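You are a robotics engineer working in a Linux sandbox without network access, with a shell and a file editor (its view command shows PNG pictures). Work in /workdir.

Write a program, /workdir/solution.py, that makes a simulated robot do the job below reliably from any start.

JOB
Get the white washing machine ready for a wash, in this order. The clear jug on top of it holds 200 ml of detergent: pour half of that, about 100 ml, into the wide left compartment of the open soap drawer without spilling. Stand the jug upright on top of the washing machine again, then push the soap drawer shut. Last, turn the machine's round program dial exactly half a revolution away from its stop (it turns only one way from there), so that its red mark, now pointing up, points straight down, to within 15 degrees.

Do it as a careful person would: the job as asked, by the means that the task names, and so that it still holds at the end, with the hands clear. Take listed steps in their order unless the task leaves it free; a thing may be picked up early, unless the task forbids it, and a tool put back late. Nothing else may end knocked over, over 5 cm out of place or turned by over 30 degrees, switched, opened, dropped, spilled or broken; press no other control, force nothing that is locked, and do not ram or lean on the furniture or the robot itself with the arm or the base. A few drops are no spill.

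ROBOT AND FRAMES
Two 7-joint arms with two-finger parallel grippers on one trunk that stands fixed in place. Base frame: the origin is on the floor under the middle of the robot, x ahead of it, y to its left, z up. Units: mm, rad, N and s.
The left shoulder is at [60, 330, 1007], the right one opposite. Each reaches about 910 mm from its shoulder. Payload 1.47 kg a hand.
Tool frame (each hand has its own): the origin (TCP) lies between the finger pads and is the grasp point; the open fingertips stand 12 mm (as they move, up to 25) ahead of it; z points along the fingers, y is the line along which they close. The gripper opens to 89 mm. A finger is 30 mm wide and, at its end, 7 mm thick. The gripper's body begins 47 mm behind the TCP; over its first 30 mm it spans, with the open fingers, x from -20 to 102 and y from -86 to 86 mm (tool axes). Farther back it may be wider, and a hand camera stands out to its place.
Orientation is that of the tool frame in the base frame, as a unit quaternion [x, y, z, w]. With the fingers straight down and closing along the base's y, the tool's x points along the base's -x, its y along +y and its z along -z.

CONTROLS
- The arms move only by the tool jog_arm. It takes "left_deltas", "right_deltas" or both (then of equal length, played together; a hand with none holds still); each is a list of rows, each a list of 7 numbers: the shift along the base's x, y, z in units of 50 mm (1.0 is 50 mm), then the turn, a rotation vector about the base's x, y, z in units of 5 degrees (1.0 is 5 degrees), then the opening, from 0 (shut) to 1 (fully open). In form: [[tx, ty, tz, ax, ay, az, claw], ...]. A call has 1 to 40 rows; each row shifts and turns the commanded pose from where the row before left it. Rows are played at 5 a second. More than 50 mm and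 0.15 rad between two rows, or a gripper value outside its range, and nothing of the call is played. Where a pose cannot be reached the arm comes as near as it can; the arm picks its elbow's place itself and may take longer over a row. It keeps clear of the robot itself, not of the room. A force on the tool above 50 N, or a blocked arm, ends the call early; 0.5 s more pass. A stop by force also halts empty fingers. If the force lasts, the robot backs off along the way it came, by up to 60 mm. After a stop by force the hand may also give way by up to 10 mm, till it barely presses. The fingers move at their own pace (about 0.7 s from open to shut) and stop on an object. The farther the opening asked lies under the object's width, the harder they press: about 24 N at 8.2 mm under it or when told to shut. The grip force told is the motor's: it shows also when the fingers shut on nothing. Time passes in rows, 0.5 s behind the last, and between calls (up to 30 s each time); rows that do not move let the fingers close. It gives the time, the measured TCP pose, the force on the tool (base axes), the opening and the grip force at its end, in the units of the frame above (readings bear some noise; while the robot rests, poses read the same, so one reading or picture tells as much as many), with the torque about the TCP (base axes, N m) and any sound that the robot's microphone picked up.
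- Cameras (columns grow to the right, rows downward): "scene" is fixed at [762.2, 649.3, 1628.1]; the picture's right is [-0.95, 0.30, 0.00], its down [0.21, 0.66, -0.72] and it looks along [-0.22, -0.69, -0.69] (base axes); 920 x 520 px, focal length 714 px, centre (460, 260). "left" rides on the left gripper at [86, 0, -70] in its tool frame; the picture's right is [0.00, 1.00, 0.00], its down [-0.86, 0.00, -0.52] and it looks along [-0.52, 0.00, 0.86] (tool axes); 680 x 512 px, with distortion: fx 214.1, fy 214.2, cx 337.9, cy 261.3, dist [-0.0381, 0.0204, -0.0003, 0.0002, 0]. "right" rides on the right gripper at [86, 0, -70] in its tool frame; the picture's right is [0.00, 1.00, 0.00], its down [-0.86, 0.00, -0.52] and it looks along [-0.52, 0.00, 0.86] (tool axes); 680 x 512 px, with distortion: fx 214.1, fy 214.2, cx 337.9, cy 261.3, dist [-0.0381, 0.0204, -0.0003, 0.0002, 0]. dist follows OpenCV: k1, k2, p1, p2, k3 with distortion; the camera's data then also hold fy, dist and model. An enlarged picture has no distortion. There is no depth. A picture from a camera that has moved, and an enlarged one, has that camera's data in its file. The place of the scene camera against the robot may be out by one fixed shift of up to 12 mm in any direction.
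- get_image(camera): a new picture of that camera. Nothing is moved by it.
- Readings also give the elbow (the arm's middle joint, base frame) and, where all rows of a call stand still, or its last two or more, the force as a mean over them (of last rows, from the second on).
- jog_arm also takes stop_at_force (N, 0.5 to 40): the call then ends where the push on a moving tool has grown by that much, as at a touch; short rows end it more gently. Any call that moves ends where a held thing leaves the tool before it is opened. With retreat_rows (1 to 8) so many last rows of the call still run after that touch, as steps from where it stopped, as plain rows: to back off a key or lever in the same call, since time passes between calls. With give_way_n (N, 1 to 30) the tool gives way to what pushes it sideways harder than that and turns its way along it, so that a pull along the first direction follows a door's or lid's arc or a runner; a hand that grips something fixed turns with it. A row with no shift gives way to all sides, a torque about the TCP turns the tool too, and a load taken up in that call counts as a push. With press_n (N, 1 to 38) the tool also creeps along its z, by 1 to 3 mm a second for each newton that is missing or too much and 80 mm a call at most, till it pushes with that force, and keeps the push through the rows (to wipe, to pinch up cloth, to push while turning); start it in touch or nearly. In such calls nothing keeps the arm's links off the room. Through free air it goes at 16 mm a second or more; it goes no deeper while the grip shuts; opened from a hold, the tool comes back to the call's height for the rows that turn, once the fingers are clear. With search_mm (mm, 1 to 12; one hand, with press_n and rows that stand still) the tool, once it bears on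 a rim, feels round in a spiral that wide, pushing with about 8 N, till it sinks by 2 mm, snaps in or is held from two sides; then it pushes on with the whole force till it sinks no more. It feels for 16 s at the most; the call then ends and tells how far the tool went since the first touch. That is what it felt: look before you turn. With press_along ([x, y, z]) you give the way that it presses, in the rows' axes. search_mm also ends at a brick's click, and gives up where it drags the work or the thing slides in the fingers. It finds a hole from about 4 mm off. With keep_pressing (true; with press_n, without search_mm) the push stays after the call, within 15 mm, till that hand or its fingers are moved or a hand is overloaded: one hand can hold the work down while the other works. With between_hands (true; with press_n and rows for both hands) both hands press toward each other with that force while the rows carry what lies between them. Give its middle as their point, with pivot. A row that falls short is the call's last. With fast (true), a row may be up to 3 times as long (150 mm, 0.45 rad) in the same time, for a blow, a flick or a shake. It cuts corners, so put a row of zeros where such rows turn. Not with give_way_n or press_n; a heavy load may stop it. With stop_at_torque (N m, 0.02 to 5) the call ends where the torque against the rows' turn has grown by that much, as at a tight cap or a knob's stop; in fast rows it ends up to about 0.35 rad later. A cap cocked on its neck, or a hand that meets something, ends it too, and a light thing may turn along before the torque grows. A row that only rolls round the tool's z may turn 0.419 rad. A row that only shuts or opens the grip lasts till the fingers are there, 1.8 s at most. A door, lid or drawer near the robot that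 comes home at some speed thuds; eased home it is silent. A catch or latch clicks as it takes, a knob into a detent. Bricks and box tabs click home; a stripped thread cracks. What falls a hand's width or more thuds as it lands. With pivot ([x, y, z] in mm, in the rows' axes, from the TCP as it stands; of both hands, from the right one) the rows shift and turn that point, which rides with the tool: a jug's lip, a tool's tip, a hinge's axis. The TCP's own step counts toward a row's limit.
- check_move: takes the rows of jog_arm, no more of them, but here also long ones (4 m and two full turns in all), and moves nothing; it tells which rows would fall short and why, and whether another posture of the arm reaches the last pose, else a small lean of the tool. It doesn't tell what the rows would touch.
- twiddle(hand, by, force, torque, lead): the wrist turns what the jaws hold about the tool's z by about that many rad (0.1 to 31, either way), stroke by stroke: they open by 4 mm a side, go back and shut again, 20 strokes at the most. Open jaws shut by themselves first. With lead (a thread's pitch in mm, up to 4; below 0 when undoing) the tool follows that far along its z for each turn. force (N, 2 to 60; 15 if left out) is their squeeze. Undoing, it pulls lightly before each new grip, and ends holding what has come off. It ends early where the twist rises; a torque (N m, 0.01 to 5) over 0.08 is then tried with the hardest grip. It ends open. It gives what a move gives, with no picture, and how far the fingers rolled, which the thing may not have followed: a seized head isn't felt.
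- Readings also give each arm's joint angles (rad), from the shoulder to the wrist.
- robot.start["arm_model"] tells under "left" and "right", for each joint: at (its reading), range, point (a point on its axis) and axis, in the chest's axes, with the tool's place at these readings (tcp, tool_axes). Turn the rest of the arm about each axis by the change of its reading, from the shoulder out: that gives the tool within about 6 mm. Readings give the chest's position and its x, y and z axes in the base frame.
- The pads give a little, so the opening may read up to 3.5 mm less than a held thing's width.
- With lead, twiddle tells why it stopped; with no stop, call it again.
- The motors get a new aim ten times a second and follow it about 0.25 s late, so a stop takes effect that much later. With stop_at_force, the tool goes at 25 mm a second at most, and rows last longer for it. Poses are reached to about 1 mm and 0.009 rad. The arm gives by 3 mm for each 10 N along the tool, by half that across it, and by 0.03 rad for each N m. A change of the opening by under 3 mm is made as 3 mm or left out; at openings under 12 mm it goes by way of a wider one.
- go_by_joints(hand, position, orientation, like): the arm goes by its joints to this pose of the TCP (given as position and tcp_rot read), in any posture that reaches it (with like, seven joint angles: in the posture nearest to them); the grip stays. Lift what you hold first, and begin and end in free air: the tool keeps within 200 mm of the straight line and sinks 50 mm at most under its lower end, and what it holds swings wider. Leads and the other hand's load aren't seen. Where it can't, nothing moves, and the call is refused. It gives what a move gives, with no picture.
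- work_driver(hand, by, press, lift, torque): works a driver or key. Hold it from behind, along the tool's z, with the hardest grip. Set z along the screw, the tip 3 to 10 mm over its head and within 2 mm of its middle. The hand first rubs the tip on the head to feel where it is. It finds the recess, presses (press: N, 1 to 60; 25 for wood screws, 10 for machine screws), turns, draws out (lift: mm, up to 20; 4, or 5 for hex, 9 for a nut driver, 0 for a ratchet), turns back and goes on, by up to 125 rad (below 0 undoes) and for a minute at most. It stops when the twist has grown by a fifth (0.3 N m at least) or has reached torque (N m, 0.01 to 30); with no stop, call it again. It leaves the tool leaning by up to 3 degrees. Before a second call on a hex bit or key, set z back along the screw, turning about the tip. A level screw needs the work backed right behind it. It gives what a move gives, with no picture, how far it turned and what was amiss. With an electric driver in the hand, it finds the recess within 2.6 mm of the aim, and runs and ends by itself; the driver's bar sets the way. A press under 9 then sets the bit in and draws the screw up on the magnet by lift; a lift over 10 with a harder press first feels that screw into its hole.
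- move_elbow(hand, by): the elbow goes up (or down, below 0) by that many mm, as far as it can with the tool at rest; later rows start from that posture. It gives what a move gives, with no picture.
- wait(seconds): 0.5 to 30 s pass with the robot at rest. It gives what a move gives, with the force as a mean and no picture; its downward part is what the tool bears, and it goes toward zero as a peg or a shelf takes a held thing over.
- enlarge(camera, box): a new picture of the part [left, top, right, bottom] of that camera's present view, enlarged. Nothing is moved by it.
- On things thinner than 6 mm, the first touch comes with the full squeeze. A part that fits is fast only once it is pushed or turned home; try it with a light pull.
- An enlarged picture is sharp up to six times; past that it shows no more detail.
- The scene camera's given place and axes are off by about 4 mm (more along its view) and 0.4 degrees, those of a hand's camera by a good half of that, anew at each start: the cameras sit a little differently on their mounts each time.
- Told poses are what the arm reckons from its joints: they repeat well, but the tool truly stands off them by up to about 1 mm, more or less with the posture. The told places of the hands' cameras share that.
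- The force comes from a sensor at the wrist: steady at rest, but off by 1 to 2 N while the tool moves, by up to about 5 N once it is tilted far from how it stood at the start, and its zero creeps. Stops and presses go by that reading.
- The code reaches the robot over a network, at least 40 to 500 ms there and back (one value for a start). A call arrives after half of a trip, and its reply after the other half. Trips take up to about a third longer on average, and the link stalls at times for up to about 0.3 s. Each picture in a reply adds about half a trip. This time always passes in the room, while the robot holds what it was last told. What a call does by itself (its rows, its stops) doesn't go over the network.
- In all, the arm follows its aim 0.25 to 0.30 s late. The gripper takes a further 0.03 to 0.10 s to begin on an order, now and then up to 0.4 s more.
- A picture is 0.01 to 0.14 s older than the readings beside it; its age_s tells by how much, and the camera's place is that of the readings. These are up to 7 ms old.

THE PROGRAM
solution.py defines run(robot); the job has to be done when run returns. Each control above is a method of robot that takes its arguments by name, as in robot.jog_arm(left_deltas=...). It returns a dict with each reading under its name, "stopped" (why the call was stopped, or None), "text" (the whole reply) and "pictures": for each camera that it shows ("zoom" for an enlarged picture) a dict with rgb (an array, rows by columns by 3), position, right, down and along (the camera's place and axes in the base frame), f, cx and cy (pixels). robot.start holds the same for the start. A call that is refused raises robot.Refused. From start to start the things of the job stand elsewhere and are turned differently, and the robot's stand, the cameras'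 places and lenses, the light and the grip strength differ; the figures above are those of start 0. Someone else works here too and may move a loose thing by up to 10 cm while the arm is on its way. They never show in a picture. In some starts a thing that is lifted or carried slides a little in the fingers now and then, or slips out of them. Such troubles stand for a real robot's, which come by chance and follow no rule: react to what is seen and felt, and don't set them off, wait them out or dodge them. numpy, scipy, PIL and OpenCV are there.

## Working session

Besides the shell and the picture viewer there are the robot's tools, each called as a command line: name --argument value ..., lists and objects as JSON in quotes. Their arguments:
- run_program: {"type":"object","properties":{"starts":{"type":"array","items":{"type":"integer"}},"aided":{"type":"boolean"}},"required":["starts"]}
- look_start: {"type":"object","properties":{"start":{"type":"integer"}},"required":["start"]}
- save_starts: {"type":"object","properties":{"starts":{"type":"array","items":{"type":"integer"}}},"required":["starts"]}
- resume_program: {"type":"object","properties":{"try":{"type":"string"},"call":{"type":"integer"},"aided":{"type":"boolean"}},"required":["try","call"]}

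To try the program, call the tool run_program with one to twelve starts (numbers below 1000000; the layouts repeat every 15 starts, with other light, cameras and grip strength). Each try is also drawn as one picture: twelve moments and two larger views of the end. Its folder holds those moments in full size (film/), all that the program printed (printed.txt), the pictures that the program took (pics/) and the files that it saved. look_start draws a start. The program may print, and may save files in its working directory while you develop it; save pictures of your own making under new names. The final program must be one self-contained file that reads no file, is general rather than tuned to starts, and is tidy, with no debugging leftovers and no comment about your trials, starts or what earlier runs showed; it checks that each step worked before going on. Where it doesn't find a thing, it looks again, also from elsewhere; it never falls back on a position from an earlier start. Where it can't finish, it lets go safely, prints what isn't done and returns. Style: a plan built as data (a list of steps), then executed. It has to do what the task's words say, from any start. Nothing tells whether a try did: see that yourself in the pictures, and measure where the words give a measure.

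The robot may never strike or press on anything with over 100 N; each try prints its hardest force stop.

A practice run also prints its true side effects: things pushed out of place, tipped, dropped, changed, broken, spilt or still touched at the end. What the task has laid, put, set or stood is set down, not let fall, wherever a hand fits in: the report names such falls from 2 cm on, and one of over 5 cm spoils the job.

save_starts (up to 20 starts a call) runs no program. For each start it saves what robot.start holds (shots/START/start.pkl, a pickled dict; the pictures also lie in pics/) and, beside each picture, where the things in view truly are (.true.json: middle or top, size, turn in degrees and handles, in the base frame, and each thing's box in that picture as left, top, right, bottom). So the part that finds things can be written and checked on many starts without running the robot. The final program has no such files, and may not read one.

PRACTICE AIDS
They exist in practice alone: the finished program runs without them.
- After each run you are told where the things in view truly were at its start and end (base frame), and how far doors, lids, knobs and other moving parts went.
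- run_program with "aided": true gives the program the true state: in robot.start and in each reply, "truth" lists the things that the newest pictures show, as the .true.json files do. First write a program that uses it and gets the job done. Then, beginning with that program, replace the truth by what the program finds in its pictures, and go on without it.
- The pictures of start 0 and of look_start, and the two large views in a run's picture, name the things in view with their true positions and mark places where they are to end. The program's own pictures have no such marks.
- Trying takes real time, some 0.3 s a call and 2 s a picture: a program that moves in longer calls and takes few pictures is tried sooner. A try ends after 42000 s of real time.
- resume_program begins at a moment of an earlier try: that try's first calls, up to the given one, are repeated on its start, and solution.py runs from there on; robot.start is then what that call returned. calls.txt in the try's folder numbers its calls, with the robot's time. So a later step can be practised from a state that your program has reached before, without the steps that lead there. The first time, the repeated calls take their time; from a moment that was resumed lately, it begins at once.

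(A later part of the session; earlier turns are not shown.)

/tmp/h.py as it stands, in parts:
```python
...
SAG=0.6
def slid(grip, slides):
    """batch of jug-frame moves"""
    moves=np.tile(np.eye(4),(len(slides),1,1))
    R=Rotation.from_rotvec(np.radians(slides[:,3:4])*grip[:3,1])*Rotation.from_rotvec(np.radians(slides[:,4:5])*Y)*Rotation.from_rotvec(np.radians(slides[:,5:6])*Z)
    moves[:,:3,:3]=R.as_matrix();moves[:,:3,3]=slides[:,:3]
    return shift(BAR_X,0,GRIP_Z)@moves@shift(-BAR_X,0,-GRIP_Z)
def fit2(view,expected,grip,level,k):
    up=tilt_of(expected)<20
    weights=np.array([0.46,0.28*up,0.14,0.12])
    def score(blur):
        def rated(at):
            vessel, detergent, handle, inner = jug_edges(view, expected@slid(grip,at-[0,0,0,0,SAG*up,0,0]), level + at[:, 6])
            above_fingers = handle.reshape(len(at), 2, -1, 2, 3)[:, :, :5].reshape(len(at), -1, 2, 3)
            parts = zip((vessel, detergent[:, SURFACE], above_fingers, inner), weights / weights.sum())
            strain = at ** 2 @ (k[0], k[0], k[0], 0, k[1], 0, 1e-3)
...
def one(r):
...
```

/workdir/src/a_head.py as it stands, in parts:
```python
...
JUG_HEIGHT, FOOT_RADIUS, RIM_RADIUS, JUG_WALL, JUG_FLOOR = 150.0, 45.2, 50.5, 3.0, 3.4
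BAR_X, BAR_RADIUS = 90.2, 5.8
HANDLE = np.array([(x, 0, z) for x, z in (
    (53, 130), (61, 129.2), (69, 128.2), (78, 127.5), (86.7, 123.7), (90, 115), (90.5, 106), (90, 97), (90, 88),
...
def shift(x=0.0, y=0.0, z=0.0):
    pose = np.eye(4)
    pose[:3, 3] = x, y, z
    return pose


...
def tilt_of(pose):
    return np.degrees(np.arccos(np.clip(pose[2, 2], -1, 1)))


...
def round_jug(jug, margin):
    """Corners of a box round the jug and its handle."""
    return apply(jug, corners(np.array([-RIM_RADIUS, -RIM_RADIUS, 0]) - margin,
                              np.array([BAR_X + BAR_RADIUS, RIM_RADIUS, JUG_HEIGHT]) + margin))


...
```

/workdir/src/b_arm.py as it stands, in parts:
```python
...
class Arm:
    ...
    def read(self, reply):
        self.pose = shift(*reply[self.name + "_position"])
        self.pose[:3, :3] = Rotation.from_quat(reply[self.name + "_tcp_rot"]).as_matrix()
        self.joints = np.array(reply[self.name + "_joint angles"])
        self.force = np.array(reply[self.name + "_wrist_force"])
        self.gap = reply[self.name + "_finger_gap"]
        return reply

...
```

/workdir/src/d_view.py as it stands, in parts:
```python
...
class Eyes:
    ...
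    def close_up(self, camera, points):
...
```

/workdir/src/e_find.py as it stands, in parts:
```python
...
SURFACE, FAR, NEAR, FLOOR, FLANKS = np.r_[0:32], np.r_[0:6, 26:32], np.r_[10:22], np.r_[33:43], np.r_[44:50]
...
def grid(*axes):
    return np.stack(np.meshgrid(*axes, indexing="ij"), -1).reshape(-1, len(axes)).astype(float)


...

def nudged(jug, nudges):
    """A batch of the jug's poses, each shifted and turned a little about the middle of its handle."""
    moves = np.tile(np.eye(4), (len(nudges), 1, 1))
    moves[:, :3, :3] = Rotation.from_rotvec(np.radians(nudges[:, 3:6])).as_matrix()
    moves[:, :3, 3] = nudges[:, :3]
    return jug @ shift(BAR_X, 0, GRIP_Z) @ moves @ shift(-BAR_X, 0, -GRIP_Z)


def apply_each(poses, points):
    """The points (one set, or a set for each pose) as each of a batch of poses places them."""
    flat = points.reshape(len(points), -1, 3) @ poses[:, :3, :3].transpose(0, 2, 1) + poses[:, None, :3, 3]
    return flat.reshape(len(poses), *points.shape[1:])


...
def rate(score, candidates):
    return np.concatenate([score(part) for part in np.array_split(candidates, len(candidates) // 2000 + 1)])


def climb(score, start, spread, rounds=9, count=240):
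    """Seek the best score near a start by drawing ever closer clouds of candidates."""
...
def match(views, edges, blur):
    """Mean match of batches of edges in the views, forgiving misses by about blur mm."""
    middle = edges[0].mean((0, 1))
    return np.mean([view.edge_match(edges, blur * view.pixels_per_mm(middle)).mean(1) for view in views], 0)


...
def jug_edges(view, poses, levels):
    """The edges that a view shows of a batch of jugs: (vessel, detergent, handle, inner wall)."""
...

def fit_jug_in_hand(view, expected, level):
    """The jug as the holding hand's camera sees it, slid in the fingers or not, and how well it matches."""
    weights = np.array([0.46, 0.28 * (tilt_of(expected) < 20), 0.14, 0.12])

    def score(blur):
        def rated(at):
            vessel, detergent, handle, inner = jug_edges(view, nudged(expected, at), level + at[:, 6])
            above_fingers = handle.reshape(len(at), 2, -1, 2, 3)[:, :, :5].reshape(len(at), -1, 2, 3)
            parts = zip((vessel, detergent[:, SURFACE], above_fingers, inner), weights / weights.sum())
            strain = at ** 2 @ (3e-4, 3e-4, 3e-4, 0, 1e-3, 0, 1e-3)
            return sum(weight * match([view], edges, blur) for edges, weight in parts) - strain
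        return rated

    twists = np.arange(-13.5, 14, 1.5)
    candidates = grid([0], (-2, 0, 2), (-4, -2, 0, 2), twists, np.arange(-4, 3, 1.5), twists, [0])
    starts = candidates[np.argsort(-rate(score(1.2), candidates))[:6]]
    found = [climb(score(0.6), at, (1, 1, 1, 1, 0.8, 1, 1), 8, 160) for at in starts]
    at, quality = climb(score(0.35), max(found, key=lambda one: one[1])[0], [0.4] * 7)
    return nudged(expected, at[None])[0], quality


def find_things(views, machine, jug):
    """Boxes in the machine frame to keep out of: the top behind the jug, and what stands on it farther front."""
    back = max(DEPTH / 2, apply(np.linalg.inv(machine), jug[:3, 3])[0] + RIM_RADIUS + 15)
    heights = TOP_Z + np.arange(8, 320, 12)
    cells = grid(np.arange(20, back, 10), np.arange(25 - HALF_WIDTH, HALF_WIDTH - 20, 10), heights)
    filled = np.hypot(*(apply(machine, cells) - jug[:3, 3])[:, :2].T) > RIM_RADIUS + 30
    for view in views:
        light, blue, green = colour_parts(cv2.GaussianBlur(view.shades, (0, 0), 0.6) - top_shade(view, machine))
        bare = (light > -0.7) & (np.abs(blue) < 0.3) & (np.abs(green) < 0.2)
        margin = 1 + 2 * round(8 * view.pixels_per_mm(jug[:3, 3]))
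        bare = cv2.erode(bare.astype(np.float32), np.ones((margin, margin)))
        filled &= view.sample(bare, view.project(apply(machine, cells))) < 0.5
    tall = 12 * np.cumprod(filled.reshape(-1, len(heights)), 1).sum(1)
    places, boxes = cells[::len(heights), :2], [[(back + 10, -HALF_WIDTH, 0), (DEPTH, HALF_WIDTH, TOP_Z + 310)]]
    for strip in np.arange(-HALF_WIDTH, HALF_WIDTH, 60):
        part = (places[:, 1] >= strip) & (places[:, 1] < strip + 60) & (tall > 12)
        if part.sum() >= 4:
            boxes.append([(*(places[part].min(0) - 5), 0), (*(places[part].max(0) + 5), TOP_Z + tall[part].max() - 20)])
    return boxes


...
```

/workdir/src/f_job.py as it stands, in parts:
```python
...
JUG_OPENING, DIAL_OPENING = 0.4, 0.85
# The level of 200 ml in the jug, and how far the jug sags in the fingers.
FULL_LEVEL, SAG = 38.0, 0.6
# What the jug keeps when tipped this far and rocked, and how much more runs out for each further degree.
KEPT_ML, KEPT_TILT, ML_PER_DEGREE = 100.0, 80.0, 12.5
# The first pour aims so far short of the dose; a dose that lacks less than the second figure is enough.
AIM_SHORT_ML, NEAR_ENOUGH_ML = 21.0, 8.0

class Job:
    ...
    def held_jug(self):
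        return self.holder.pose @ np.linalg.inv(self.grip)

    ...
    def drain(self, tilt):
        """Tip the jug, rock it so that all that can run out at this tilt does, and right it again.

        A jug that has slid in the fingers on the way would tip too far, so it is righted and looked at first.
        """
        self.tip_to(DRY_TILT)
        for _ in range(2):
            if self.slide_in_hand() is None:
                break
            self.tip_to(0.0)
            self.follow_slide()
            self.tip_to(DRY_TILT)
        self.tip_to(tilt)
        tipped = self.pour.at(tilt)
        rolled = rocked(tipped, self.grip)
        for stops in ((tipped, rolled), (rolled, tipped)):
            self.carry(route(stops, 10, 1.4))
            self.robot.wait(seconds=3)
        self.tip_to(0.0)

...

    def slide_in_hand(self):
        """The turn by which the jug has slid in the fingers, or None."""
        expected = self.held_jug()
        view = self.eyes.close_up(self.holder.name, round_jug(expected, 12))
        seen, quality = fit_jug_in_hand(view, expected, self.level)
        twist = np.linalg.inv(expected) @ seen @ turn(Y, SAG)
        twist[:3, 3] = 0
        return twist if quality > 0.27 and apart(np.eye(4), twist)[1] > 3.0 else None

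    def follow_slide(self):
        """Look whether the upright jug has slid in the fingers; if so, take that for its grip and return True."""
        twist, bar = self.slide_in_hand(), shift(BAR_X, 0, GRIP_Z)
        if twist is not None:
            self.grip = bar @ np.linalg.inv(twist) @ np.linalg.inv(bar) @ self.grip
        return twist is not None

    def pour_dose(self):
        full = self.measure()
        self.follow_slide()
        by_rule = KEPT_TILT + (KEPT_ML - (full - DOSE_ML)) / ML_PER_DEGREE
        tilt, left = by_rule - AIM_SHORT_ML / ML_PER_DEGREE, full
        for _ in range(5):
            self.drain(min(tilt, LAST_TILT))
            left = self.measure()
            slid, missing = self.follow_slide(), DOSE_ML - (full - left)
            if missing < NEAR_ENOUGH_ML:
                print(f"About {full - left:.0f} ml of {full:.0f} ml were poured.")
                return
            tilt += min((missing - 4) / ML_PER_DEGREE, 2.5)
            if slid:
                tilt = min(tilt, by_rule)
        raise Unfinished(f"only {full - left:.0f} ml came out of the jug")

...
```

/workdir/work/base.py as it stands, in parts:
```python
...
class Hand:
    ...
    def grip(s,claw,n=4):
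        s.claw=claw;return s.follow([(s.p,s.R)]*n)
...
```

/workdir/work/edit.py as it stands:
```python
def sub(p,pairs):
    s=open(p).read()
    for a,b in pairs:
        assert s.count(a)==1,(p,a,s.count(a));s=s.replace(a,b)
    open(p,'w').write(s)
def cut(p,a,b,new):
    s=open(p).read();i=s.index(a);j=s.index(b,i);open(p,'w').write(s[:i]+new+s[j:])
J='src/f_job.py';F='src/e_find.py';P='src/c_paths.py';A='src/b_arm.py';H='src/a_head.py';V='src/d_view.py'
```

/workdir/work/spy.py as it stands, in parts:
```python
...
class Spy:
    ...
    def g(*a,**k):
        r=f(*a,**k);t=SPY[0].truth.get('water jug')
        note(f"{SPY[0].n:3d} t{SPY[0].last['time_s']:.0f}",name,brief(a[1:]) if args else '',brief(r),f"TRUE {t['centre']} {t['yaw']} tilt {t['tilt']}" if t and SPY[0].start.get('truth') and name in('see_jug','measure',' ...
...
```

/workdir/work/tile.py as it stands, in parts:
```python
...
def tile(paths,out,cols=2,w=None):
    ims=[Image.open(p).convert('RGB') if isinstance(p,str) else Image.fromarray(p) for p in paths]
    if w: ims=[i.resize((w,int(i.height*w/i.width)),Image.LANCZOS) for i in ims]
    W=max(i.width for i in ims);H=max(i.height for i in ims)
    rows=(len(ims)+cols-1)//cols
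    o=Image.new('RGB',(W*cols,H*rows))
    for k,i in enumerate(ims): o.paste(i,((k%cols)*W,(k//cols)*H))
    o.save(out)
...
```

```bash
cd /workdir; cat src/c_paths.py; cat src/d_view.py; cat work/spy.py; cat work/rep.py; cat work/data.py; cat work/t_final.py; cat work/t_watch.py
```

```text
# ------------------------------------------------------------------------------------- paths

GRIP_Z, LOW_LIFT, HIGH_LIFT = 95.0, 25.0, 95.0
DRY_TILT, LAST_TILT, ROCK = 68.0, 84.0, 7.0
FINGERTIP, DIAL_REACH = 24.5, 30.0
LIP = np.array([-RIM_RADIUS, 0.0, JUG_HEIGHT])

# One way to do a step: the tool's stops, how much it is preferred, and what else the step has to know of it.
Way = collections.namedtuple("Way", "stops merit detail", defaults=(0.0, None))


def parking(side):
    return shift(170, side * 480, 1170) @ turn(Y, 180) @ turn(Z, side * 90)


def gate(room, pose):
    """The pose carried up into the free air before the machine, where the arm may swing."""
    x, y, _ = apply(np.linalg.inv(room.machine), pose[:3, 3])
    free = pose.copy()
    free[:3, 3] = apply(room.machine, (min(x, -40), np.clip(y, -60, 280), 1130))
    return free


def handle_grip(side, swing, pitch):
    """Tool pose in the jug frame with one finger through the handle; swing 90 is square to it."""
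    return shift(BAR_X, 0, GRIP_Z) @ aim(side * (swing - 180), pitch) @ shift(z=-4)


def to_handle(grip):
    """Stops on the way to a grip of the handle: high, near, and just before it."""
    return [shift(z=90) @ grip @ shift(z=-110), shift(z=15) @ grip @ shift(z=-85), grip @ shift(z=-50)]


def to_rim(pinch):
    """The stop on the way down to a pinch of the rim."""
    return [shift(z=70) @ pinch]


class PourPath:
    """The jug's poses while it tips over the wide compartment, its handle toward a bearing."""

    def __init__(self, room, bearing):
        self.room, self.bearing = room, bearing
        middle = ((TRAY_FRONT - room.slide) / 2 - 8, (TRAY_WALLS[2] + TRAY_WALLS[3]) / 2, 0)
        self.spot = middle + 12 * turn(Z, bearing)[:3, 0]
        self.tilts = np.arange(0.0, LAST_TILT + 1, 2)
        boxes, heights = room.furniture(), []
        for tilt in self.tilts:
            skin = apply(self.placed(tilt, 0.0), JUG_SKIN)[:, None]
            over = ((skin[..., :2] > boxes[:, 0, :2] - 12) & (skin[..., :2] < boxes[:, 1, :2] + 12)).all(-1)
            heights.append((boxes[:, 1, 2] - skin[..., 2])[over].max() + 14)
        margin = np.interp(self.tilts, (0, 50, 66), (TOP_Z + HIGH_LIFT + JUG_HEIGHT - heights[0], 25, 0))
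        self.heights = np.maximum.accumulate((heights + margin)[::-1])[::-1]

    def placed(self, tilt, height):
        return shift(*self.spot[:2], height) @ turn(Z, self.bearing) @ turn(Y, -tilt) @ shift(*-LIP)

    def at(self, tilt):
        return self.room.machine @ self.placed(tilt, np.interp(tilt, self.tilts, self.heights))

    def between(self, first, last, step):
        count = int(np.ceil(abs(last - first) / step)) + 1
        return [self.at(tilt) for tilt in np.linspace(first, last, count + 1)[1:]]


def rocked(jug, grip):
    """The tipped jug rolled a little about its own axis, so that the hand rises."""
    return jug @ turn(Z, ROCK * np.sign(grip[1, 2]))


def lifted(room, jug, toward):
    """The standing jug raised just enough to be carried straight to another pose."""
    track = apply(np.linalg.inv(room.machine), np.linspace(jug[:3, 3], toward[:3, 3], 30))
    tops = [box[1, 2] for box in np.array(room.things)
            if box_distance(track[:, :2], box[None, :, :2]).min() < RIM_RADIUS + 5]
    return shift(z=min(max([TOP_Z, *tops]) - TOP_Z + LOW_LIFT, HIGH_LIFT)) @ jug


def pouring_ways(room, jug):
    """Ways to take the jug by its handle and tip it over the drawer; the detail is (grip, pour path)."""
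    pours = [PourPath(room, bearing) for bearing in (70, 90, 115, 145, 180, 215, 245, 270, 290)]
    ways = []
    for side, swing, pitch, pour in itertools.product((1, -1), (80, 70, 60), (12, 24), pours):
        heading = side * (swing - 180)
        if abs(wrap(yaw_of(jug) + heading)) > 115 or abs(wrap(pour.bearing + heading)) > 100:
            continue
        grip = handle_grip(side, swing, pitch)
        carried = [jug, *route([jug, lifted(room, jug, pour.at(0)), pour.at(0)], 30, 8),
                   *pour.between(0, LAST_TILT, 8), rocked(pour.at(LAST_TILT), grip)]
        stops = to_handle(jug @ grip) + [pose @ grip for pose in carried]
        merit = -0.008 * (pour.heights[-5] - TRAY_Z) - 0.01 * (80 - swing)
        ways.append(Way([gate(room, stops[0]), *stops], merit, (grip, pour)))
    return ways


def turning_ways(room, jug):
    """Ways to pinch the jug's rim and stand it with its handle to one side; the detail is (pinch, new pose)."""
    x, y, _ = apply(np.linalg.inv(room.machine), jug[:3, 3])
    spot = apply(room.machine, (np.clip(x, 80, max(130, x - 100)), y, TOP_Z))
    ways = []
    for heading, side, pitch, yaw in itertools.product(range(-75, 76, 30), (1, -1), (80, 65, 50), (95, -95)):
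        by = wrap(yaw - yaw_of(jug))
        if abs(heading + by) > 100 or abs(wrap(heading + 90 * side - yaw_of(jug))) < 45:
            continue
        pinch = turn(Z, heading - yaw_of(jug)) @ shift(0, side * (RIM_RADIUS - 2.5), JUG_HEIGHT - 3) @ aim(0, pitch)
        new = shift(*spot) @ turn(Z, yaw)
        carried = [jug, *route([jug, shift(z=10) @ jug, shift(z=10) @ new, new], 10, 5)]
        stops = to_rim(jug @ pinch) + [pose @ pinch for pose in carried] + to_rim(new @ pinch)
        ways.append(Way([gate(room, stops[0]), *stops, gate(room, stops[-1])], 0.01 * pitch - 0.002 * abs(by),
                        (pinch, new)))
    return ways


def watching_ways(arm, jug):
    """Ways for the free hand to see the held jug from the side, past the other arm; the detail is the bearing."""
    centres, radii = arm.other.spheres(arm.other.joints[None])
    centres = np.vstack([centres[0], apply(arm.other.pose, [(0, 0, -25)])])
    radii, target = np.r_[radii, 25], apply(jug, (0, 0, 25))
    ways = []
    for bearing, reach, rise, roll in itertools.product(range(60, 181, 20), (260, 340), (6, 12, 36), (0, 90, -90)):
        sight = aim(arm.side * bearing + 180, rise, roll)
        hidden = np.linalg.norm(target - np.arange(30, reach, 15)[:, None, None] * sight[:3, 2] - centres, axis=-1)
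        clear = (hidden - radii).min()
        if clear > 20:
            look = shift(*target) @ sight @ shift(z=-reach) @ turn(Y, 12) @ shift(*-arm.camera[:3, 3])
            start = look.copy()
            start[:3, 3] = parking(arm.side)[:3, 3] + 50 * X
            ways.append(Way([start, look], 0.02 * min(clear, 55) - 0.01 * rise - 0.001 * reach, bearing))
    return ways


def pushing_ways(room):
    """Ways to push the drawer's panel with shut fingertips: gate, looking place, start, end, and away."""
    ways = []
    for heading, pitch in itertools.product((-30, 0, 30), (10, 25, 40, 55)):
        tips = apply(aim(heading, pitch), corners((-15, -7, FINGERTIP), (15, 7, FINGERTIP)))
        flush = room.machine @ shift(*(np.array([0, np.mean(PANEL_Y), PANEL_Z - 13]) - tips[tips[:, 0].argmax()]))
        stops = [flush @ shift(x, 0, z) @ aim(heading, pitch) for x, z in (
            (-room.slide - 30, 110), (-room.slide - 25, 0), (0, 0), (-70, 0), (-150, 110))]
        ways.append(Way([gate(room, stops[0]), *stops, gate(room, stops[-1])], -0.15 * (pitch in (10, 55))))
    return ways


def on_dial(dial, roll):
    """Tool pose with the fingertips round the dial, just short of the panel."""
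    return dial @ shift(-DIAL_REACH) @ aim(0, 0, roll)


def dial_ways(room, dial):
    """Ways to come down over the dial and give it quarter turns; the detail is (resting roll, first roll)."""
    ways = []
    for first in (-105, -90, -70, -45, -20, 0):
        resting = np.clip(0, first, first + 90)
        rest = on_dial(dial, resting)
        look = shift(-10, 0, 75) @ rest
        strokes = [on_dial(dial, first + roll) for roll in (0, 90, 0, 90)]
        ways.append(Way([gate(room, look), look, rest, *strokes, rest, look], 0.0, (resting, first)))
    return ways


# ----------------------------------------------------------------------------------- cameras

class View:
    """A picture with its camera's place and lens, and the measures that are read from it."""

    def __init__(self, picture):
        self.rgb = np.asarray(picture["rgb"])
        self.pose = shift(*picture["position"])
        self.pose[:3, :3] = np.array([picture["right"], picture["down"], picture["along"]]).T
        self.focal = np.array([picture["f"], picture.get("fy") or picture["f"]], float)
        self.centre = np.array([picture["cx"], picture["cy"]], float)
        self.bend = picture["dist"][:2] if picture.get("dist") is not None else (0.0, 0.0)
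        self.size = np.array(self.rgb.shape[1::-1])
        self.shades = np.log(self.rgb.astype(np.float32) + 12)
        self.fields = {}

    def project(self, points, pose=None):
        pose = self.pose if pose is None else pose
        local = (np.asarray(points, float) - pose[:3, 3]) @ pose[:3, :3]
        flat = local[..., :2] / np.maximum(local[..., 2:], 1.0)
        r2 = np.minimum((flat ** 2).sum(-1, keepdims=True), 4.0)
        return self.centre + self.focal * flat * (1 + self.bend[0] * r2 + self.bend[1] * r2 ** 2)

    def pixels_per_mm(self, point):
        return self.focal[0] / max((point - self.pose[:3, 3]) @ self.pose[:3, 2], 30.0)

    def sample(self, image, pixels):
        """The image's values at these pixels; 0 outside it."""
        flat = np.clip(pixels, -9, 9999).astype(np.float32).reshape(-1, 2)
        padded = np.resize(flat, (-(-len(flat) // 1024), 1024, 2))
        values = cv2.remap(image, padded, None, cv2.INTER_LINEAR)
        return values.reshape(-1, *image.shape[2:])[:len(flat)].reshape(*pixels.shape[:-1], *image.shape[2:])

    def crests(self):
        """Thin edges, each pixel with its direction as a doubled angle; faint ones count nearly in full."""
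        tint = self.shades - self.shades.mean(2, keepdims=True)
        layers = cv2.GaussianBlur(np.dstack([self.shades.mean(2), 1.2 * tint]), (0, 0), 1.3)
        dx, dy = (cv2.Sobel(layers, cv2.CV_32F, *order) for order in ((1, 0), (0, 1)))
        power = (dx * dx + dy * dy).sum(2)
        field = np.dstack([(dx * dx - dy * dy).sum(2), 2 * (dx * dy).sum(2)])
        angle = np.arctan2(field[..., 1], field[..., 0]) / 2
        across = np.dstack([np.cos(angle), np.sin(angle)])
        pixels = np.dstack(np.meshgrid(*map(np.arange, self.size)))
        crest = power >= np.maximum(self.sample(power, pixels + across), self.sample(power, pixels - across))
        return field * (crest / (power + 14 * np.percentile(power, 30) + 1e-4))[..., None]

    def inkiness(self):
        """High where the picture is dark and blue."""
        return cv2.GaussianBlur(self.shades[..., 2] - 2 * self.shades[..., 0], (0, 0), 1.0)

    def edge_field(self, spread):
        """The thin edges spread over so many pixels, at their full height."""
        spread = round(max(spread, 1.0), 1)
        if spread not in self.fields:
            self.fields[spread] = cv2.GaussianBlur(self.crests, (0, 0), spread) * (2.5 * spread)
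        return self.fields[spread]

    def edge_match(self, edges, spread):
        """How well each edge piece (two points) lies on an edge of the picture, from -1 to 1."""
        ends = self.project(edges)
        u, v = np.moveaxis(ends[..., 1, :] - ends[..., 0, :], -1, 0)
        field = self.sample(self.edge_field(spread), ends.mean(-2))
        return (field[..., 0] * (v * v - u * u) - field[..., 1] * 2 * u * v) / (u * u + v * v + 1e-9)


class Eyes:
    """Takes pictures, whole or enlarged round given points."""

    def __init__(self, robot, arms):
        self.robot, self.arms = robot, arms
        self.lenses = {name: View(picture) for name, picture in robot.start["pictures"].items()}

    def whole(self, camera):
        return View(self.robot.get_image(camera=camera)["pictures"][camera])

    def close_up(self, camera, points):
        lens = self.lenses[camera]
        pose = self.arms[camera].pose @ self.arms[camera].camera if camera in self.arms else lens.pose
        pixels = lens.project(points, pose)
        low = np.clip(pixels.min(0), 0, lens.size - 60)
        high = np.clip(pixels.max(0), low + 60, lens.size)
        box = [int(value) for value in (*low, *high)]
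        return View(self.robot.enlarge(camera=camera, box=box)["pictures"]["zoom"])


# ---- development wrapper (not part of the solution)
import pickle,builtins,inspect,time
np.set_printoptions(precision=2,suppress=True,linewidth=200,legacy='1.25')
def note(*a):
    with open('out.txt','a') as f: builtins.print(*a,file=f)
class Spy:
    def __init__(s,robot): s.r=robot;s.start=robot.start;s.Refused=robot.Refused;s.last=robot.start;s.log=[];s.truth={};s.n=0;s.job=None;s.see(robot.start)
    def see(s,r):
        for t in r.get('truth') or []: s.truth[t['name']]=t
    def __getattr__(s,n):
        def f(**k):
            st=[x.function for x in inspect.stack(0)[1:12] if x.function in vars(Job)]
            try: r=getattr(s.r,n)(**k)
            except s.Refused as e: note('   REFUSED',n,st,str(e)[:200]);raise
            s.n+=1
            if 'time_s' in r: s.last=r
            for l in r['text'].split('\n'):
                if any(w in l for w in ('sound','heard','short','stopp','left the','click','thud')): note('   >>',s.n,n,st[:1],l[:260])
            if n=='jog_arm' and 'drain' in st and s.job.holder: note('      tilt',st[:2],round(tilt_of((lambda a:shift(*r[a+'_position'])@np.block([[Rotation.from_quat(r[a+'_tcp_rot']).as_matrix(),np.zeros((3,1))],[np.zeros((1,3)),1]]))(s.job.holder.name)@np.linalg.inv(s.job.grip)),2),np.array(r[s.job.holder.name+'_joint angles']),r['time_s'])
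            if n=='go_by_joints': note('   swing',s.n,k['hand'],st[:3],np.array(r[k['hand']+'_joint angles']),'dq',np.abs(np.array(r[k['hand']+'_joint angles'])-k['like']).max().round(2))
            if 'twist_dial' in st[:1]: note('      F',[np.array(r[a+'_wrist_force']) for a in('left','right') if a+'_deltas' in k],[np.array(r[a+'_wrist_torque']) for a in('left','right') if a+'_deltas' in k])
            for c,p in r['pictures'].items():
                s.see(r)
                q=dict(p);q['rgb']=cv2.imencode('.png',p['rgb'])[1]
                s.log.append(dict(tag=st[0] if st else '',stack=st,n=s.n,cam=k.get('camera'),pic=q,truth=r.get('truth'),extra=dict(grip=getattr(s.job,'grip',None),holder=getattr(getattr(s.job,'holder',None),'name',None),jug=getattr(s.job,'jug',None),level=getattr(s.job,'level',None),machine=getattr(getattr(s.job,'room',None),'machine',None)),read={a:b for a,b in s.last.items() if a not in('pictures','truth','text')}))
            return r
        return f
SPY=[None]
def brief(x):
    if isinstance(x,StandingJug): return f"{x.place.round(1)} ml {volume(x.level):.0f} q{x.quality:.2f} yaw {YAWS[x.handles.argmax()]} h{x.handles.max():.2f}"
    if isinstance(x,HeldJug): return f"{brief(x.pose)} ml {volume(x.level):.0f} q{x.quality:.2f}"
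    if isinstance(x,Way): return f"way {x.merit:.2f} {[d.bearing if isinstance(d,PourPath) else d for d in (x.detail if isinstance(x.detail,tuple) else (x.detail,)) if not isinstance(d,np.ndarray)]}"
    if isinstance(x,Arm): return x.name
    if isinstance(x,np.ndarray) and x.shape==(4,4): return f"{x[:3,3].round(1)} yaw {yaw_of(x):.1f} tilt {tilt_of(x):.1f}"
    if isinstance(x,(tuple,list)): return '('+', '.join(map(brief,x))+')'
    if isinstance(x,(float,np.floating)): return f"{x:.2f}"
    return str(x)
def traced(f,name,args=False):
    def g(*a,**k):
        r=f(*a,**k);t=SPY[0].truth.get('water jug')
        note(f"{SPY[0].n:3d} t{SPY[0].last['time_s']:.0f}",name,brief(a[1:]) if args else '',brief(r),f"TRUE {t['centre']} {t['yaw']} tilt {t['tilt']}" if t and SPY[0].start.get('truth') and name in('see_jug','measure','fit_jug_in_hand') else '');return r
    return g
for _n in ('fit_machine','fit_jug','refit_jug','fit_level','fit_jug_in_hand','fit_dial','mark_angle','seen_slide','detergent_in_drawer','spot_jug','spot_drawer'): globals()[_n]=traced(globals()[_n],_n)
for _n in ('begin','see_jug','still_there','take_hold','measure','follow_slide','turn_jug'): setattr(Job,_n,traced(getattr(Job,_n),_n))
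Job.drain=traced(Job.drain,'drain',True)
_sd=Job.set_down
def _set_down(self,place):
    a=self.holder;_sd(self,place);note('    set down at',(a.pose@np.linalg.inv(self.grip))[:3,3]-place[:3,3],'grip',brief(self.grip))
Job.set_down=_set_down
_init=Job.__init__
def _job(self,robot): _init(self,robot);robot.job=self
Job.__init__=_job
_run=run
def run(robot):
    SPY[0]=Spy(robot)
    try: _run(SPY[0])
    except Exception as e:
        import traceback;note(traceback.format_exc());raise RuntimeError(repr(e)) from None
    finally: note('END t',SPY[0].last['time_s'],'calls',SPY[0].n);pickle.dump(SPY[0].log,open('log.pkl','wb'))
import sys,glob,re
for r in sorted(glob.glob('/workdir/runs/'+sys.argv[1]+'_*'),key=lambda p:int(p.split('start')[1])):
    o=[]
    for l in open(r+'/out.txt'):
        w=l.split()
        g=lambda p:re.search(p,l).group(1)
        if ' fit_level ' in l: o.append(g(r'ml (\S+)')+'q'+g(r'q0\.(\d+)'))
        elif ' measure ' in l: o.append('='+g(r'measure +(\d+)'))
        elif ' drain ' in l: o.append('TIP'+g(r'\((\S+)\)'))
        elif ' follow_slide  True' in l: o.append('slid')
        elif 'fit_jug_in_hand' in l: o.append('h'+g(r'tilt (\S+),')+'q'+g(r', 0\.(\d+)\)'))
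        elif 'take_hold  False' in l: o.append('MISS')
        elif 'turn_jug' in l and '>>' not in l and 'swing' not in l and 'REFUSED' not in l: o.append('turned')
        elif 'REFUSED' in l: o.append('refused')
        elif 'set down at' in l: o.append('down'+g(r'at \[.*? +(\S+) *\]'))
        elif 'mark_angle' in l: o.append('m'+w[-1])
        elif 'fit_dial' in l: o.append('dq'+g(r', (\S+)\)'))
        elif 'seen_slide' in l: o.append('slide'+w[-1])
        elif 'detergent_in' in l: o.append('blue'+w[-1])
        elif 'see_jug  None' in l: o.append('NOJUG')
        elif '>>' in l and 'click' not in l and 'as much as was asked' not in l: o.append('['+' '.join(w[1:])[:90]+']')
        elif 'END' in l: o.append('t'+w[2])
    print(r.split('_start')[1]+':',' '.join(o))
import pickle,glob,os,sys,time
from PIL import Image
for n in ('a_head','b_arm','c_paths','d_view','e_find'):
    f=f'/workdir/src/{n}.py'
    if os.path.exists(f): exec(compile(open(f).read(),f,'exec'))
np.set_printoptions(precision=2,suppress=True,linewidth=200)
RUNS={int(p.split('start')[1]):p for p in sorted(glob.glob('/workdir/runs/01[23]_start*'))}
LAY={0:(840,9,-177,616,-150),1:(752,30,133,616,-100),2:(768,32,113,566,-100),3:(684,-65,4,616,-100),4:(608,-46,42,516,-150),5:(666,-124,148,566,-150),6:(781,108,-170,616,-50),7:(655,13,139,566,-100),8:(781,45,-86,566,-100),9:(785,41,108,616,-100),10:(810,-72,82,616,-150),11:(731,30,85,566,-50),12:(754,71,-72,566,-100),13:(664,67,-23,566,-100),14:(688,85,129,516,-50)}
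def shots(s,tag=None,cam=None):
    out=[]
    for e in pickle.load(open((RUNS[s] if isinstance(s,int) else s)+'/log.pkl','rb')):
        if (tag is None or e['tag']==tag or (not isinstance(tag,str) and e['tag'] in tag)) and (cam is None or e['cam']==cam):
            p=dict(e['pic']);p['rgb']=cv2.imdecode(p['rgb'],1);v=View(p);v.e=e;v.tag=e['tag'];v.cam=e['cam']
            v.truth={t['name']:t for t in e['truth'] or []};out.append(v)
    return out
def tool(v,name=None):
    r=v.e['read'];n=name or v.cam;T=shift(*r[n+'_position']);T[:3,:3]=Rotation.from_quat(r[n+'_tcp_rot']).as_matrix();return T
def machine_of(s): return shift(*LAY[s%15][3:])
def true_jug(t,off=23.5): return shift(*t['centre'])@turn(Z,t['yaw'])@turn(Y,-t['tilt'])@shift(-off,0,-75)
def sheet(ims,cols,w,path='/tmp/t.png'):
    ims=[cv2.resize(i,(w,int(i.shape[0]*w/i.shape[1])),interpolation=cv2.INTER_AREA) for i in ims]
    ims=[np.dstack([i]*3) if i.ndim==2 else i for i in ims]
    h=max(i.shape[0] for i in ims);rows=-(-len(ims)//cols);S=np.zeros((rows*h,cols*w,3),np.uint8)
    for k,i in enumerate(ims): S[k//cols*h:k//cols*h+i.shape[0],k%cols*w:k%cols*w+w]=i
    Image.fromarray(S).save(path)
def dots(im,uv,col=(255,0,0),r=1):
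    for p in np.asarray(uv).reshape(-1,2):
        if np.all(np.abs(p)<5000): cv2.circle(im,tuple(np.round(p*16).astype(int).tolist()),int(r*16),col,-1,cv2.LINE_AA,4)
    return im
# in-hand pose and level from the pictures of tries without the dev wrapper
exec(open('/workdir/work/data.py').read())
import json
from multiprocessing import Pool
CAM=shift(86,0,-70);CAM[:3,:3]=np.array([[0,1,0],[-0.8536,0,-0.521],[-0.521,0,0.8536]]).T
def load(p):
    d=json.load(open(p[:-4]+'.json'));d['rgb']=np.array(Image.open(p).convert('RGB'));return View(d)
def one(r):
    s0=[load(r+f'/pics/000_{c}.png') for c in('scene','left')];sc=s0[0].pose[:3,3]
    V=[(os.path.basename(p)[:3],load(p)) for p in sorted(glob.glob(r+'/pics/*_zoom.png'))]
    isscene=[np.linalg.norm(v.pose[:3,3]-sc)<1 for _,v in V]
    first=[i for i in range(len(V)) if isscene[i] and np.linalg.norm(V[i-1][1].pose[:3,3]-V[i-2][1].pose[:3,3])<80 and not isscene[i-1] and i>5][0]
    G=None;out=[];last=None;pend=[];lev=38.
    for n,v in V[first:]:
        T=v.pose@np.linalg.inv(CAM)
        if G is None and np.linalg.norm(v.pose[:3,3]-sc)>1:
            c=[(tilt_of(T@np.linalg.inv(g)),k,g) for k in itertools.product((1,-1),(80,70,60),(12,24)) for g in [handle_grip(*k)] if abs((T@np.linalg.inv(g))[2,3]-945)<25]
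            c=[x for x in c if x[0]<9]
            if c and v.pixels_per_mm(T[:3,3])>0 and len(pend)>=2:
                f=[(fit_jug_in_hand(v,T@np.linalg.inv(g),38.)[1],k,g) for _,k,g in c];q,k,g=max(f,key=lambda x:x[0])
                if q>0.3: G=g;out.append(f'grip {k} bearing {yaw_of(T@np.linalg.inv(g)):.0f}');home=T@np.linalg.inv(g)
        J=None if G is None else T@np.linalg.inv(G)
        if J is not None and np.linalg.norm(v.pose[:3,3]-sc)>1 and np.linalg.norm(apply(J,LIP)[:2]-apply(home,LIP)[:2])<35:
            for m,w in pend:
                f=fit_level(w,J);out.append(f'  {m} level {volume(f.level):.0f} q{f.quality:.2f} lean {tilt_of(f.pose):.1f}');lev=f.level
            pend=[]
            s,q=fit_jug_in_hand(v,J,lev);rv=np.degrees(Rotation.from_matrix((np.linalg.inv(J)@s)[:3,:3]).as_rotvec())
            out.append(f'  {n} hand nominal tilt {tilt_of(J):.1f} rv {rv.round(1)} seen tilt {tilt_of(s):.1f} noseDown {np.degrees(np.arctan2(s[2,0],s[2,2])):.1f} q{q:.2f}')
        else: pend.append((n,v))
    return r+'\n'+'\n'.join(out)
if __name__=='__main__':
    for o in Pool(2).map(one,sys.argv[1:]): print(o)
exec(open('/workdir/work/data.py').read())
class Rb:
    start=pickle.load(open('/workdir/shots/0/start.pkl','rb'))
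    check_move=staticmethod(lambda **k:dict(text=""))
arms=[Arm(Rb,'left'),Arm(Rb,'right')];arms[0].other,arms[1].other=arms[1],arms[0]
PK=np.array([-1.1,-0.88,0.07,2.12,0.06,1.89,0.53])
def put(a,q): a.joints=q;a.pose=a.forward(q[None])[0][0]
for k in eval(sys.argv[1]):
    x,y,yaw,xf,ym=LAY[k]
    for a in arms: put(a,PK)
    room=Room(shift(xf,ym),160,[[(max(285,x-xf+75),-298,0),(550,298,1160)],[(180,-110,0),(275,2,905)]])
    jug=shift(x,y,850)@turn(Z,yaw);t=time.time()
    W=pouring_ways(room,jug);R=[(*r,a) for a in arms if W and (r:=a.best_start(W,room,40))]
    if not R: print(k,'none');continue
    sc,w,q,a=max(R,key=lambda r:r[0]);grip,pour=w.detail;t1=time.time()-t
    n=len(pour.between(0,LAST_TILT,8))+1;q=a.foresee(np.array(route([w.stops[0],*w.stops[:-n]],30,8))[None],q[None],room)[0][0];put(a,q)
    t=time.time();V=watching_ways(a.other,pour.at(0));r=a.other.best_start(V,room.beside(pour.at(0)),20) if V else None
    if r:
        cam=r[1].stops[1]@a.other.camera;d=cam[:3,3]-apply(pour.at(0),(0,0,25));put(a.other,r[2])
        ok=a.can_follow([p@grip for p in pour.between(0,LAST_TILT,8)],room)
        print(k,a.name,round(sc,2),pour.bearing,round(t1,1),'watch',len(V),round(r[0],2),round(r[1].merit,2),'bearing',round(np.degrees(np.arctan2(d[1],d[0]))),'dist',round(np.linalg.norm(d)),'rise',round(np.degrees(np.arcsin(d[2]/np.linalg.norm(d)))),'up',r[1].stops[1][:3,0].round(1),ok,round(time.time()-t,1))
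    else: print(k,a.name,round(sc,2),pour.bearing,'no watch',len(V))
```

```bash
cd /workdir; cp -r src src_028; python - <<'E'
exec(open('work/edit.py').read())
cut(F,'def nudged(jug, nudges):','def apply_each','''def slid(grip, slides):
    """A batch of the jug's moves in the fingers.

    Each is a shift and three turns about the handle's middle: round the line between the pads, the jug's y and its z.
    """
    turns = [Rotation.from_rotvec(np.radians(degrees)[:, None] * axis)
             for degrees, axis in zip(slides.T[3:6], (grip[:3, 1], Y, Z))]
    moves = np.tile(np.eye(4), (len(slides), 1, 1))
    moves[:, :3, :3] = (turns[0] * turns[1] * turns[2]).as_matrix()
    moves[:, :3, 3] = slides[:, :3]
    return shift(BAR_X, 0, GRIP_Z) @ moves @ shift(-BAR_X, 0, -GRIP_Z)


''')
cut(F,'def fit_jug_in_hand(','def find_things','''def fit_slide(view, expected, grip, level):
    """How far the jug has turned in the fingers, between the pads and about its handle, and how well that matches."""
    upright = tilt_of(expected) < 20
    weights, sag = np.array([0.46, 0.28 * upright, 0.14, 0.12]), np.array([0, 0, 0, 0, SAG * upright, 0, 0])

    def score(blur):
        def rated(at):
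            vessel, detergent, handle, inner = jug_edges(view, expected @ slid(grip, at - sag), level + at[:, 6])
            above_fingers = handle.reshape(len(at), 2, -1, 2, 3)[:, :, :5].reshape(len(at), -1, 2, 3)
            parts = zip((vessel, detergent[:, SURFACE], above_fingers, inner), weights / weights.sum())
            strain = at ** 2 @ (5e-4, 5e-4, 5e-4, 0, 2e-2, 0, 1e-3)
            return sum(weight * match([view], edges, blur) for edges, weight in parts) - strain
        return rated

    twists = np.arange(-13.5, 14, 1.5)
    candidates = grid((-2, 0, 2), (-2, 0, 2), (-4, -2, 0, 2), twists, [0], twists, [0])
    starts = candidates[np.argsort(-rate(score(1.2), candidates))[:6]]
    found = [climb(score(0.6), at, (1, 1, 1, 1, 0.3, 1, 1), 8, 160) for at in starts]
    at, quality = climb(score(0.35), max(found, key=lambda one: one[1])[0], (0.4, 0.4, 0.4, 0.4, 0.2, 0.4, 0.4))
    return at[3], at[5], quality


''')
sub(H,[('''BAR_X, BAR_RADIUS = 90.2, 5.8
''','''BAR_X, BAR_RADIUS = 90.2, 5.8
''')])
sub(P,[('''GRIP_Z, LOW_LIFT, HIGH_LIFT = 95.0, 25.0, 95.0
''','''# Where on its handle the jug is gripped, and how far it then sags in the fingers.
GRIP_Z, SAG = 95.0, 0.6
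LOW_LIFT, HIGH_LIFT = 25.0, 95.0
'''),("- 0.01 * (80 - swing)\n","- 0.01 * (80 - swing) - 0.02 * (24 - pitch)\n")])
sub(J,[('''# The level of 200 ml in the jug, and how far the jug sags in the fingers.
FULL_LEVEL, SAG = 38.0, 0.6
''','''# The level of 200 ml in the jug.
FULL_LEVEL = 38.0
'''),
("AIM_SHORT_ML, NEAR_ENOUGH_ML = 21.0, 8.0","AIM_SHORT_ML, NEAR_ENOUGH_ML = 21.0, 9.0"),
("            if self.slide_in_hand() is None:\n","            if abs(self.slide_in_hand()[0]) < 2.5:\n"),
("tilt += min((missing - 4) / ML_PER_DEGREE, 2.5)","tilt += np.clip((missing - 6) / ML_PER_DEGREE, 0.4, 2.5)"),
])
cut(J,'    def slide_in_hand(self):','    def pour_dose','''    def slide_in_hand(self):
        """How far the jug is seen to have turned in the fingers: between the pads, and about its handle."""
        expected = self.held_jug()
        view = self.eyes.close_up(self.holder.name, round_jug(expected, 12))
        lean, twist, quality = fit_slide(view, expected, self.grip, self.level)
        return (lean, twist) if quality > 0.27 else (0.0, 0.0)

    def follow_slide(self):
        """Look whether the upright jug has slid in the fingers; if so, take that for its grip and return True."""
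        lean, twist = self.slide_in_hand()
        if abs(lean) < 2 and abs(twist) < 4:
            return False
        self.grip = np.linalg.inv(slid(self.grip, np.array([(0, 0, 0, lean, 0, twist)]))[0]) @ self.grip
        return True

''')
sub(J,[("            slid, missing = self.follow_slide()","            regripped, missing = self.follow_slide()"),("            if slid:\n","            if regripped:\n")])
sub('work/spy.py',[("'fit_level','fit_jug_in_hand','fit_dial'","'fit_level','fit_slide','fit_dial'")])
sub('work/rep.py',[("elif 'fit_jug_in_hand' in l: o.append('h'+g(r'tilt (\\S+),')+'q'+g(r', 0\\.(\\d+)\\)'))","elif 'fit_slide' in l: o.append('h'+g(r'fit_slide +(.*)').replace(' ',''))")])
E
python work/t_watch.py "range(15)"; cat /tmp/h.py | tail -3; ls runs | tail -30
```

```text
0 right 0.57 180 2.5 watch 120 1.7 0.78 bearing 80 dist 260 rise 6 up [1. 0. 0.] True 0.9
1 left 0.61 90 2.0 watch 126 1.69 0.78 bearing -80 dist 260 rise 6 up [ 1. -0.  0.] True 1.1
2 left 0.6 180 1.7 watch 96 1.68 0.78 bearing -60 dist 260 rise 6 up [1.  0.3 0. ] True 0.8
3 none
4 left 0.25 115 1.1 watch 99 1.68 0.78 bearing -60 dist 260 rise 6 up [1.  0.3 0. ] True 0.8
5 right 0.57 180 2.4 watch 120 1.7 0.78 bearing 80 dist 260 rise 6 up [1. 0. 0.] True 0.9
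6 right 0.57 180 2.6 watch 120 1.7 0.78 bearing 80 dist 260 rise 6 up [1. 0. 0.] True 0.9
7 left 0.6 180 2.1 watch 96 1.68 0.78 bearing -60 dist 260 rise 6 up [1.  0.3 0. ] True 0.7
8 right 0.47 270 1.7 watch 126 1.7 0.78 bearing 80 dist 260 rise 6 up [1. 0. 0.] True 0.9
9 left 0.55 90 1.7 watch 126 1.69 0.78 bearing -80 dist 260 rise 6 up [ 1. -0.  0.] True 1.0
10 left 0.6 90 1.7 watch 126 1.69 0.78 bearing -80 dist 260 rise 6 up [ 1. -0.  0.] True 1.0
11 left 0.55 180 1.7 watch 96 1.68 0.78 bearing -60 dist 260 rise 6 up [1.  0.3 0. ] True 0.7
12 right 0.28 290 1.7 watch 126 1.7 0.78 bearing 80 dist 260 rise 6 up [1. 0. 0.] True 1.0
13 right -0.09 290 1.1 watch 126 1.7 0.78 bearing 80 dist 260 rise 6 up [1. 0. 0.] True 1.0
14 left 0.6 180 1.9 watch 96 1.68 0.78 bearing -60 dist 260 rise 6 up [1.  0.3 0. ] True 0.7
        out.append(o)
    return r+'\n'+'\n'.join(out)
for o in Pool(2).map(one,sorted(glob.glob('runs/025_*'))+['runs/023_start42','runs/023_start40','runs/022_start15','runs/023_start31']): print(o)
023_start39
023_start40
023_start41
023_start42
023_start44
023_start45
024_start34
025_start29
025_start33
025_start34
025_start35
025_start37
025_start42
026_start16
026_start19
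026_start30
027_start17
027_start20
028_start48
028_start49
028_start50
028_start52
028_start57
028_start58
028_start59
028_start60
028_start61
028_start68
028_start70
028_start71
```

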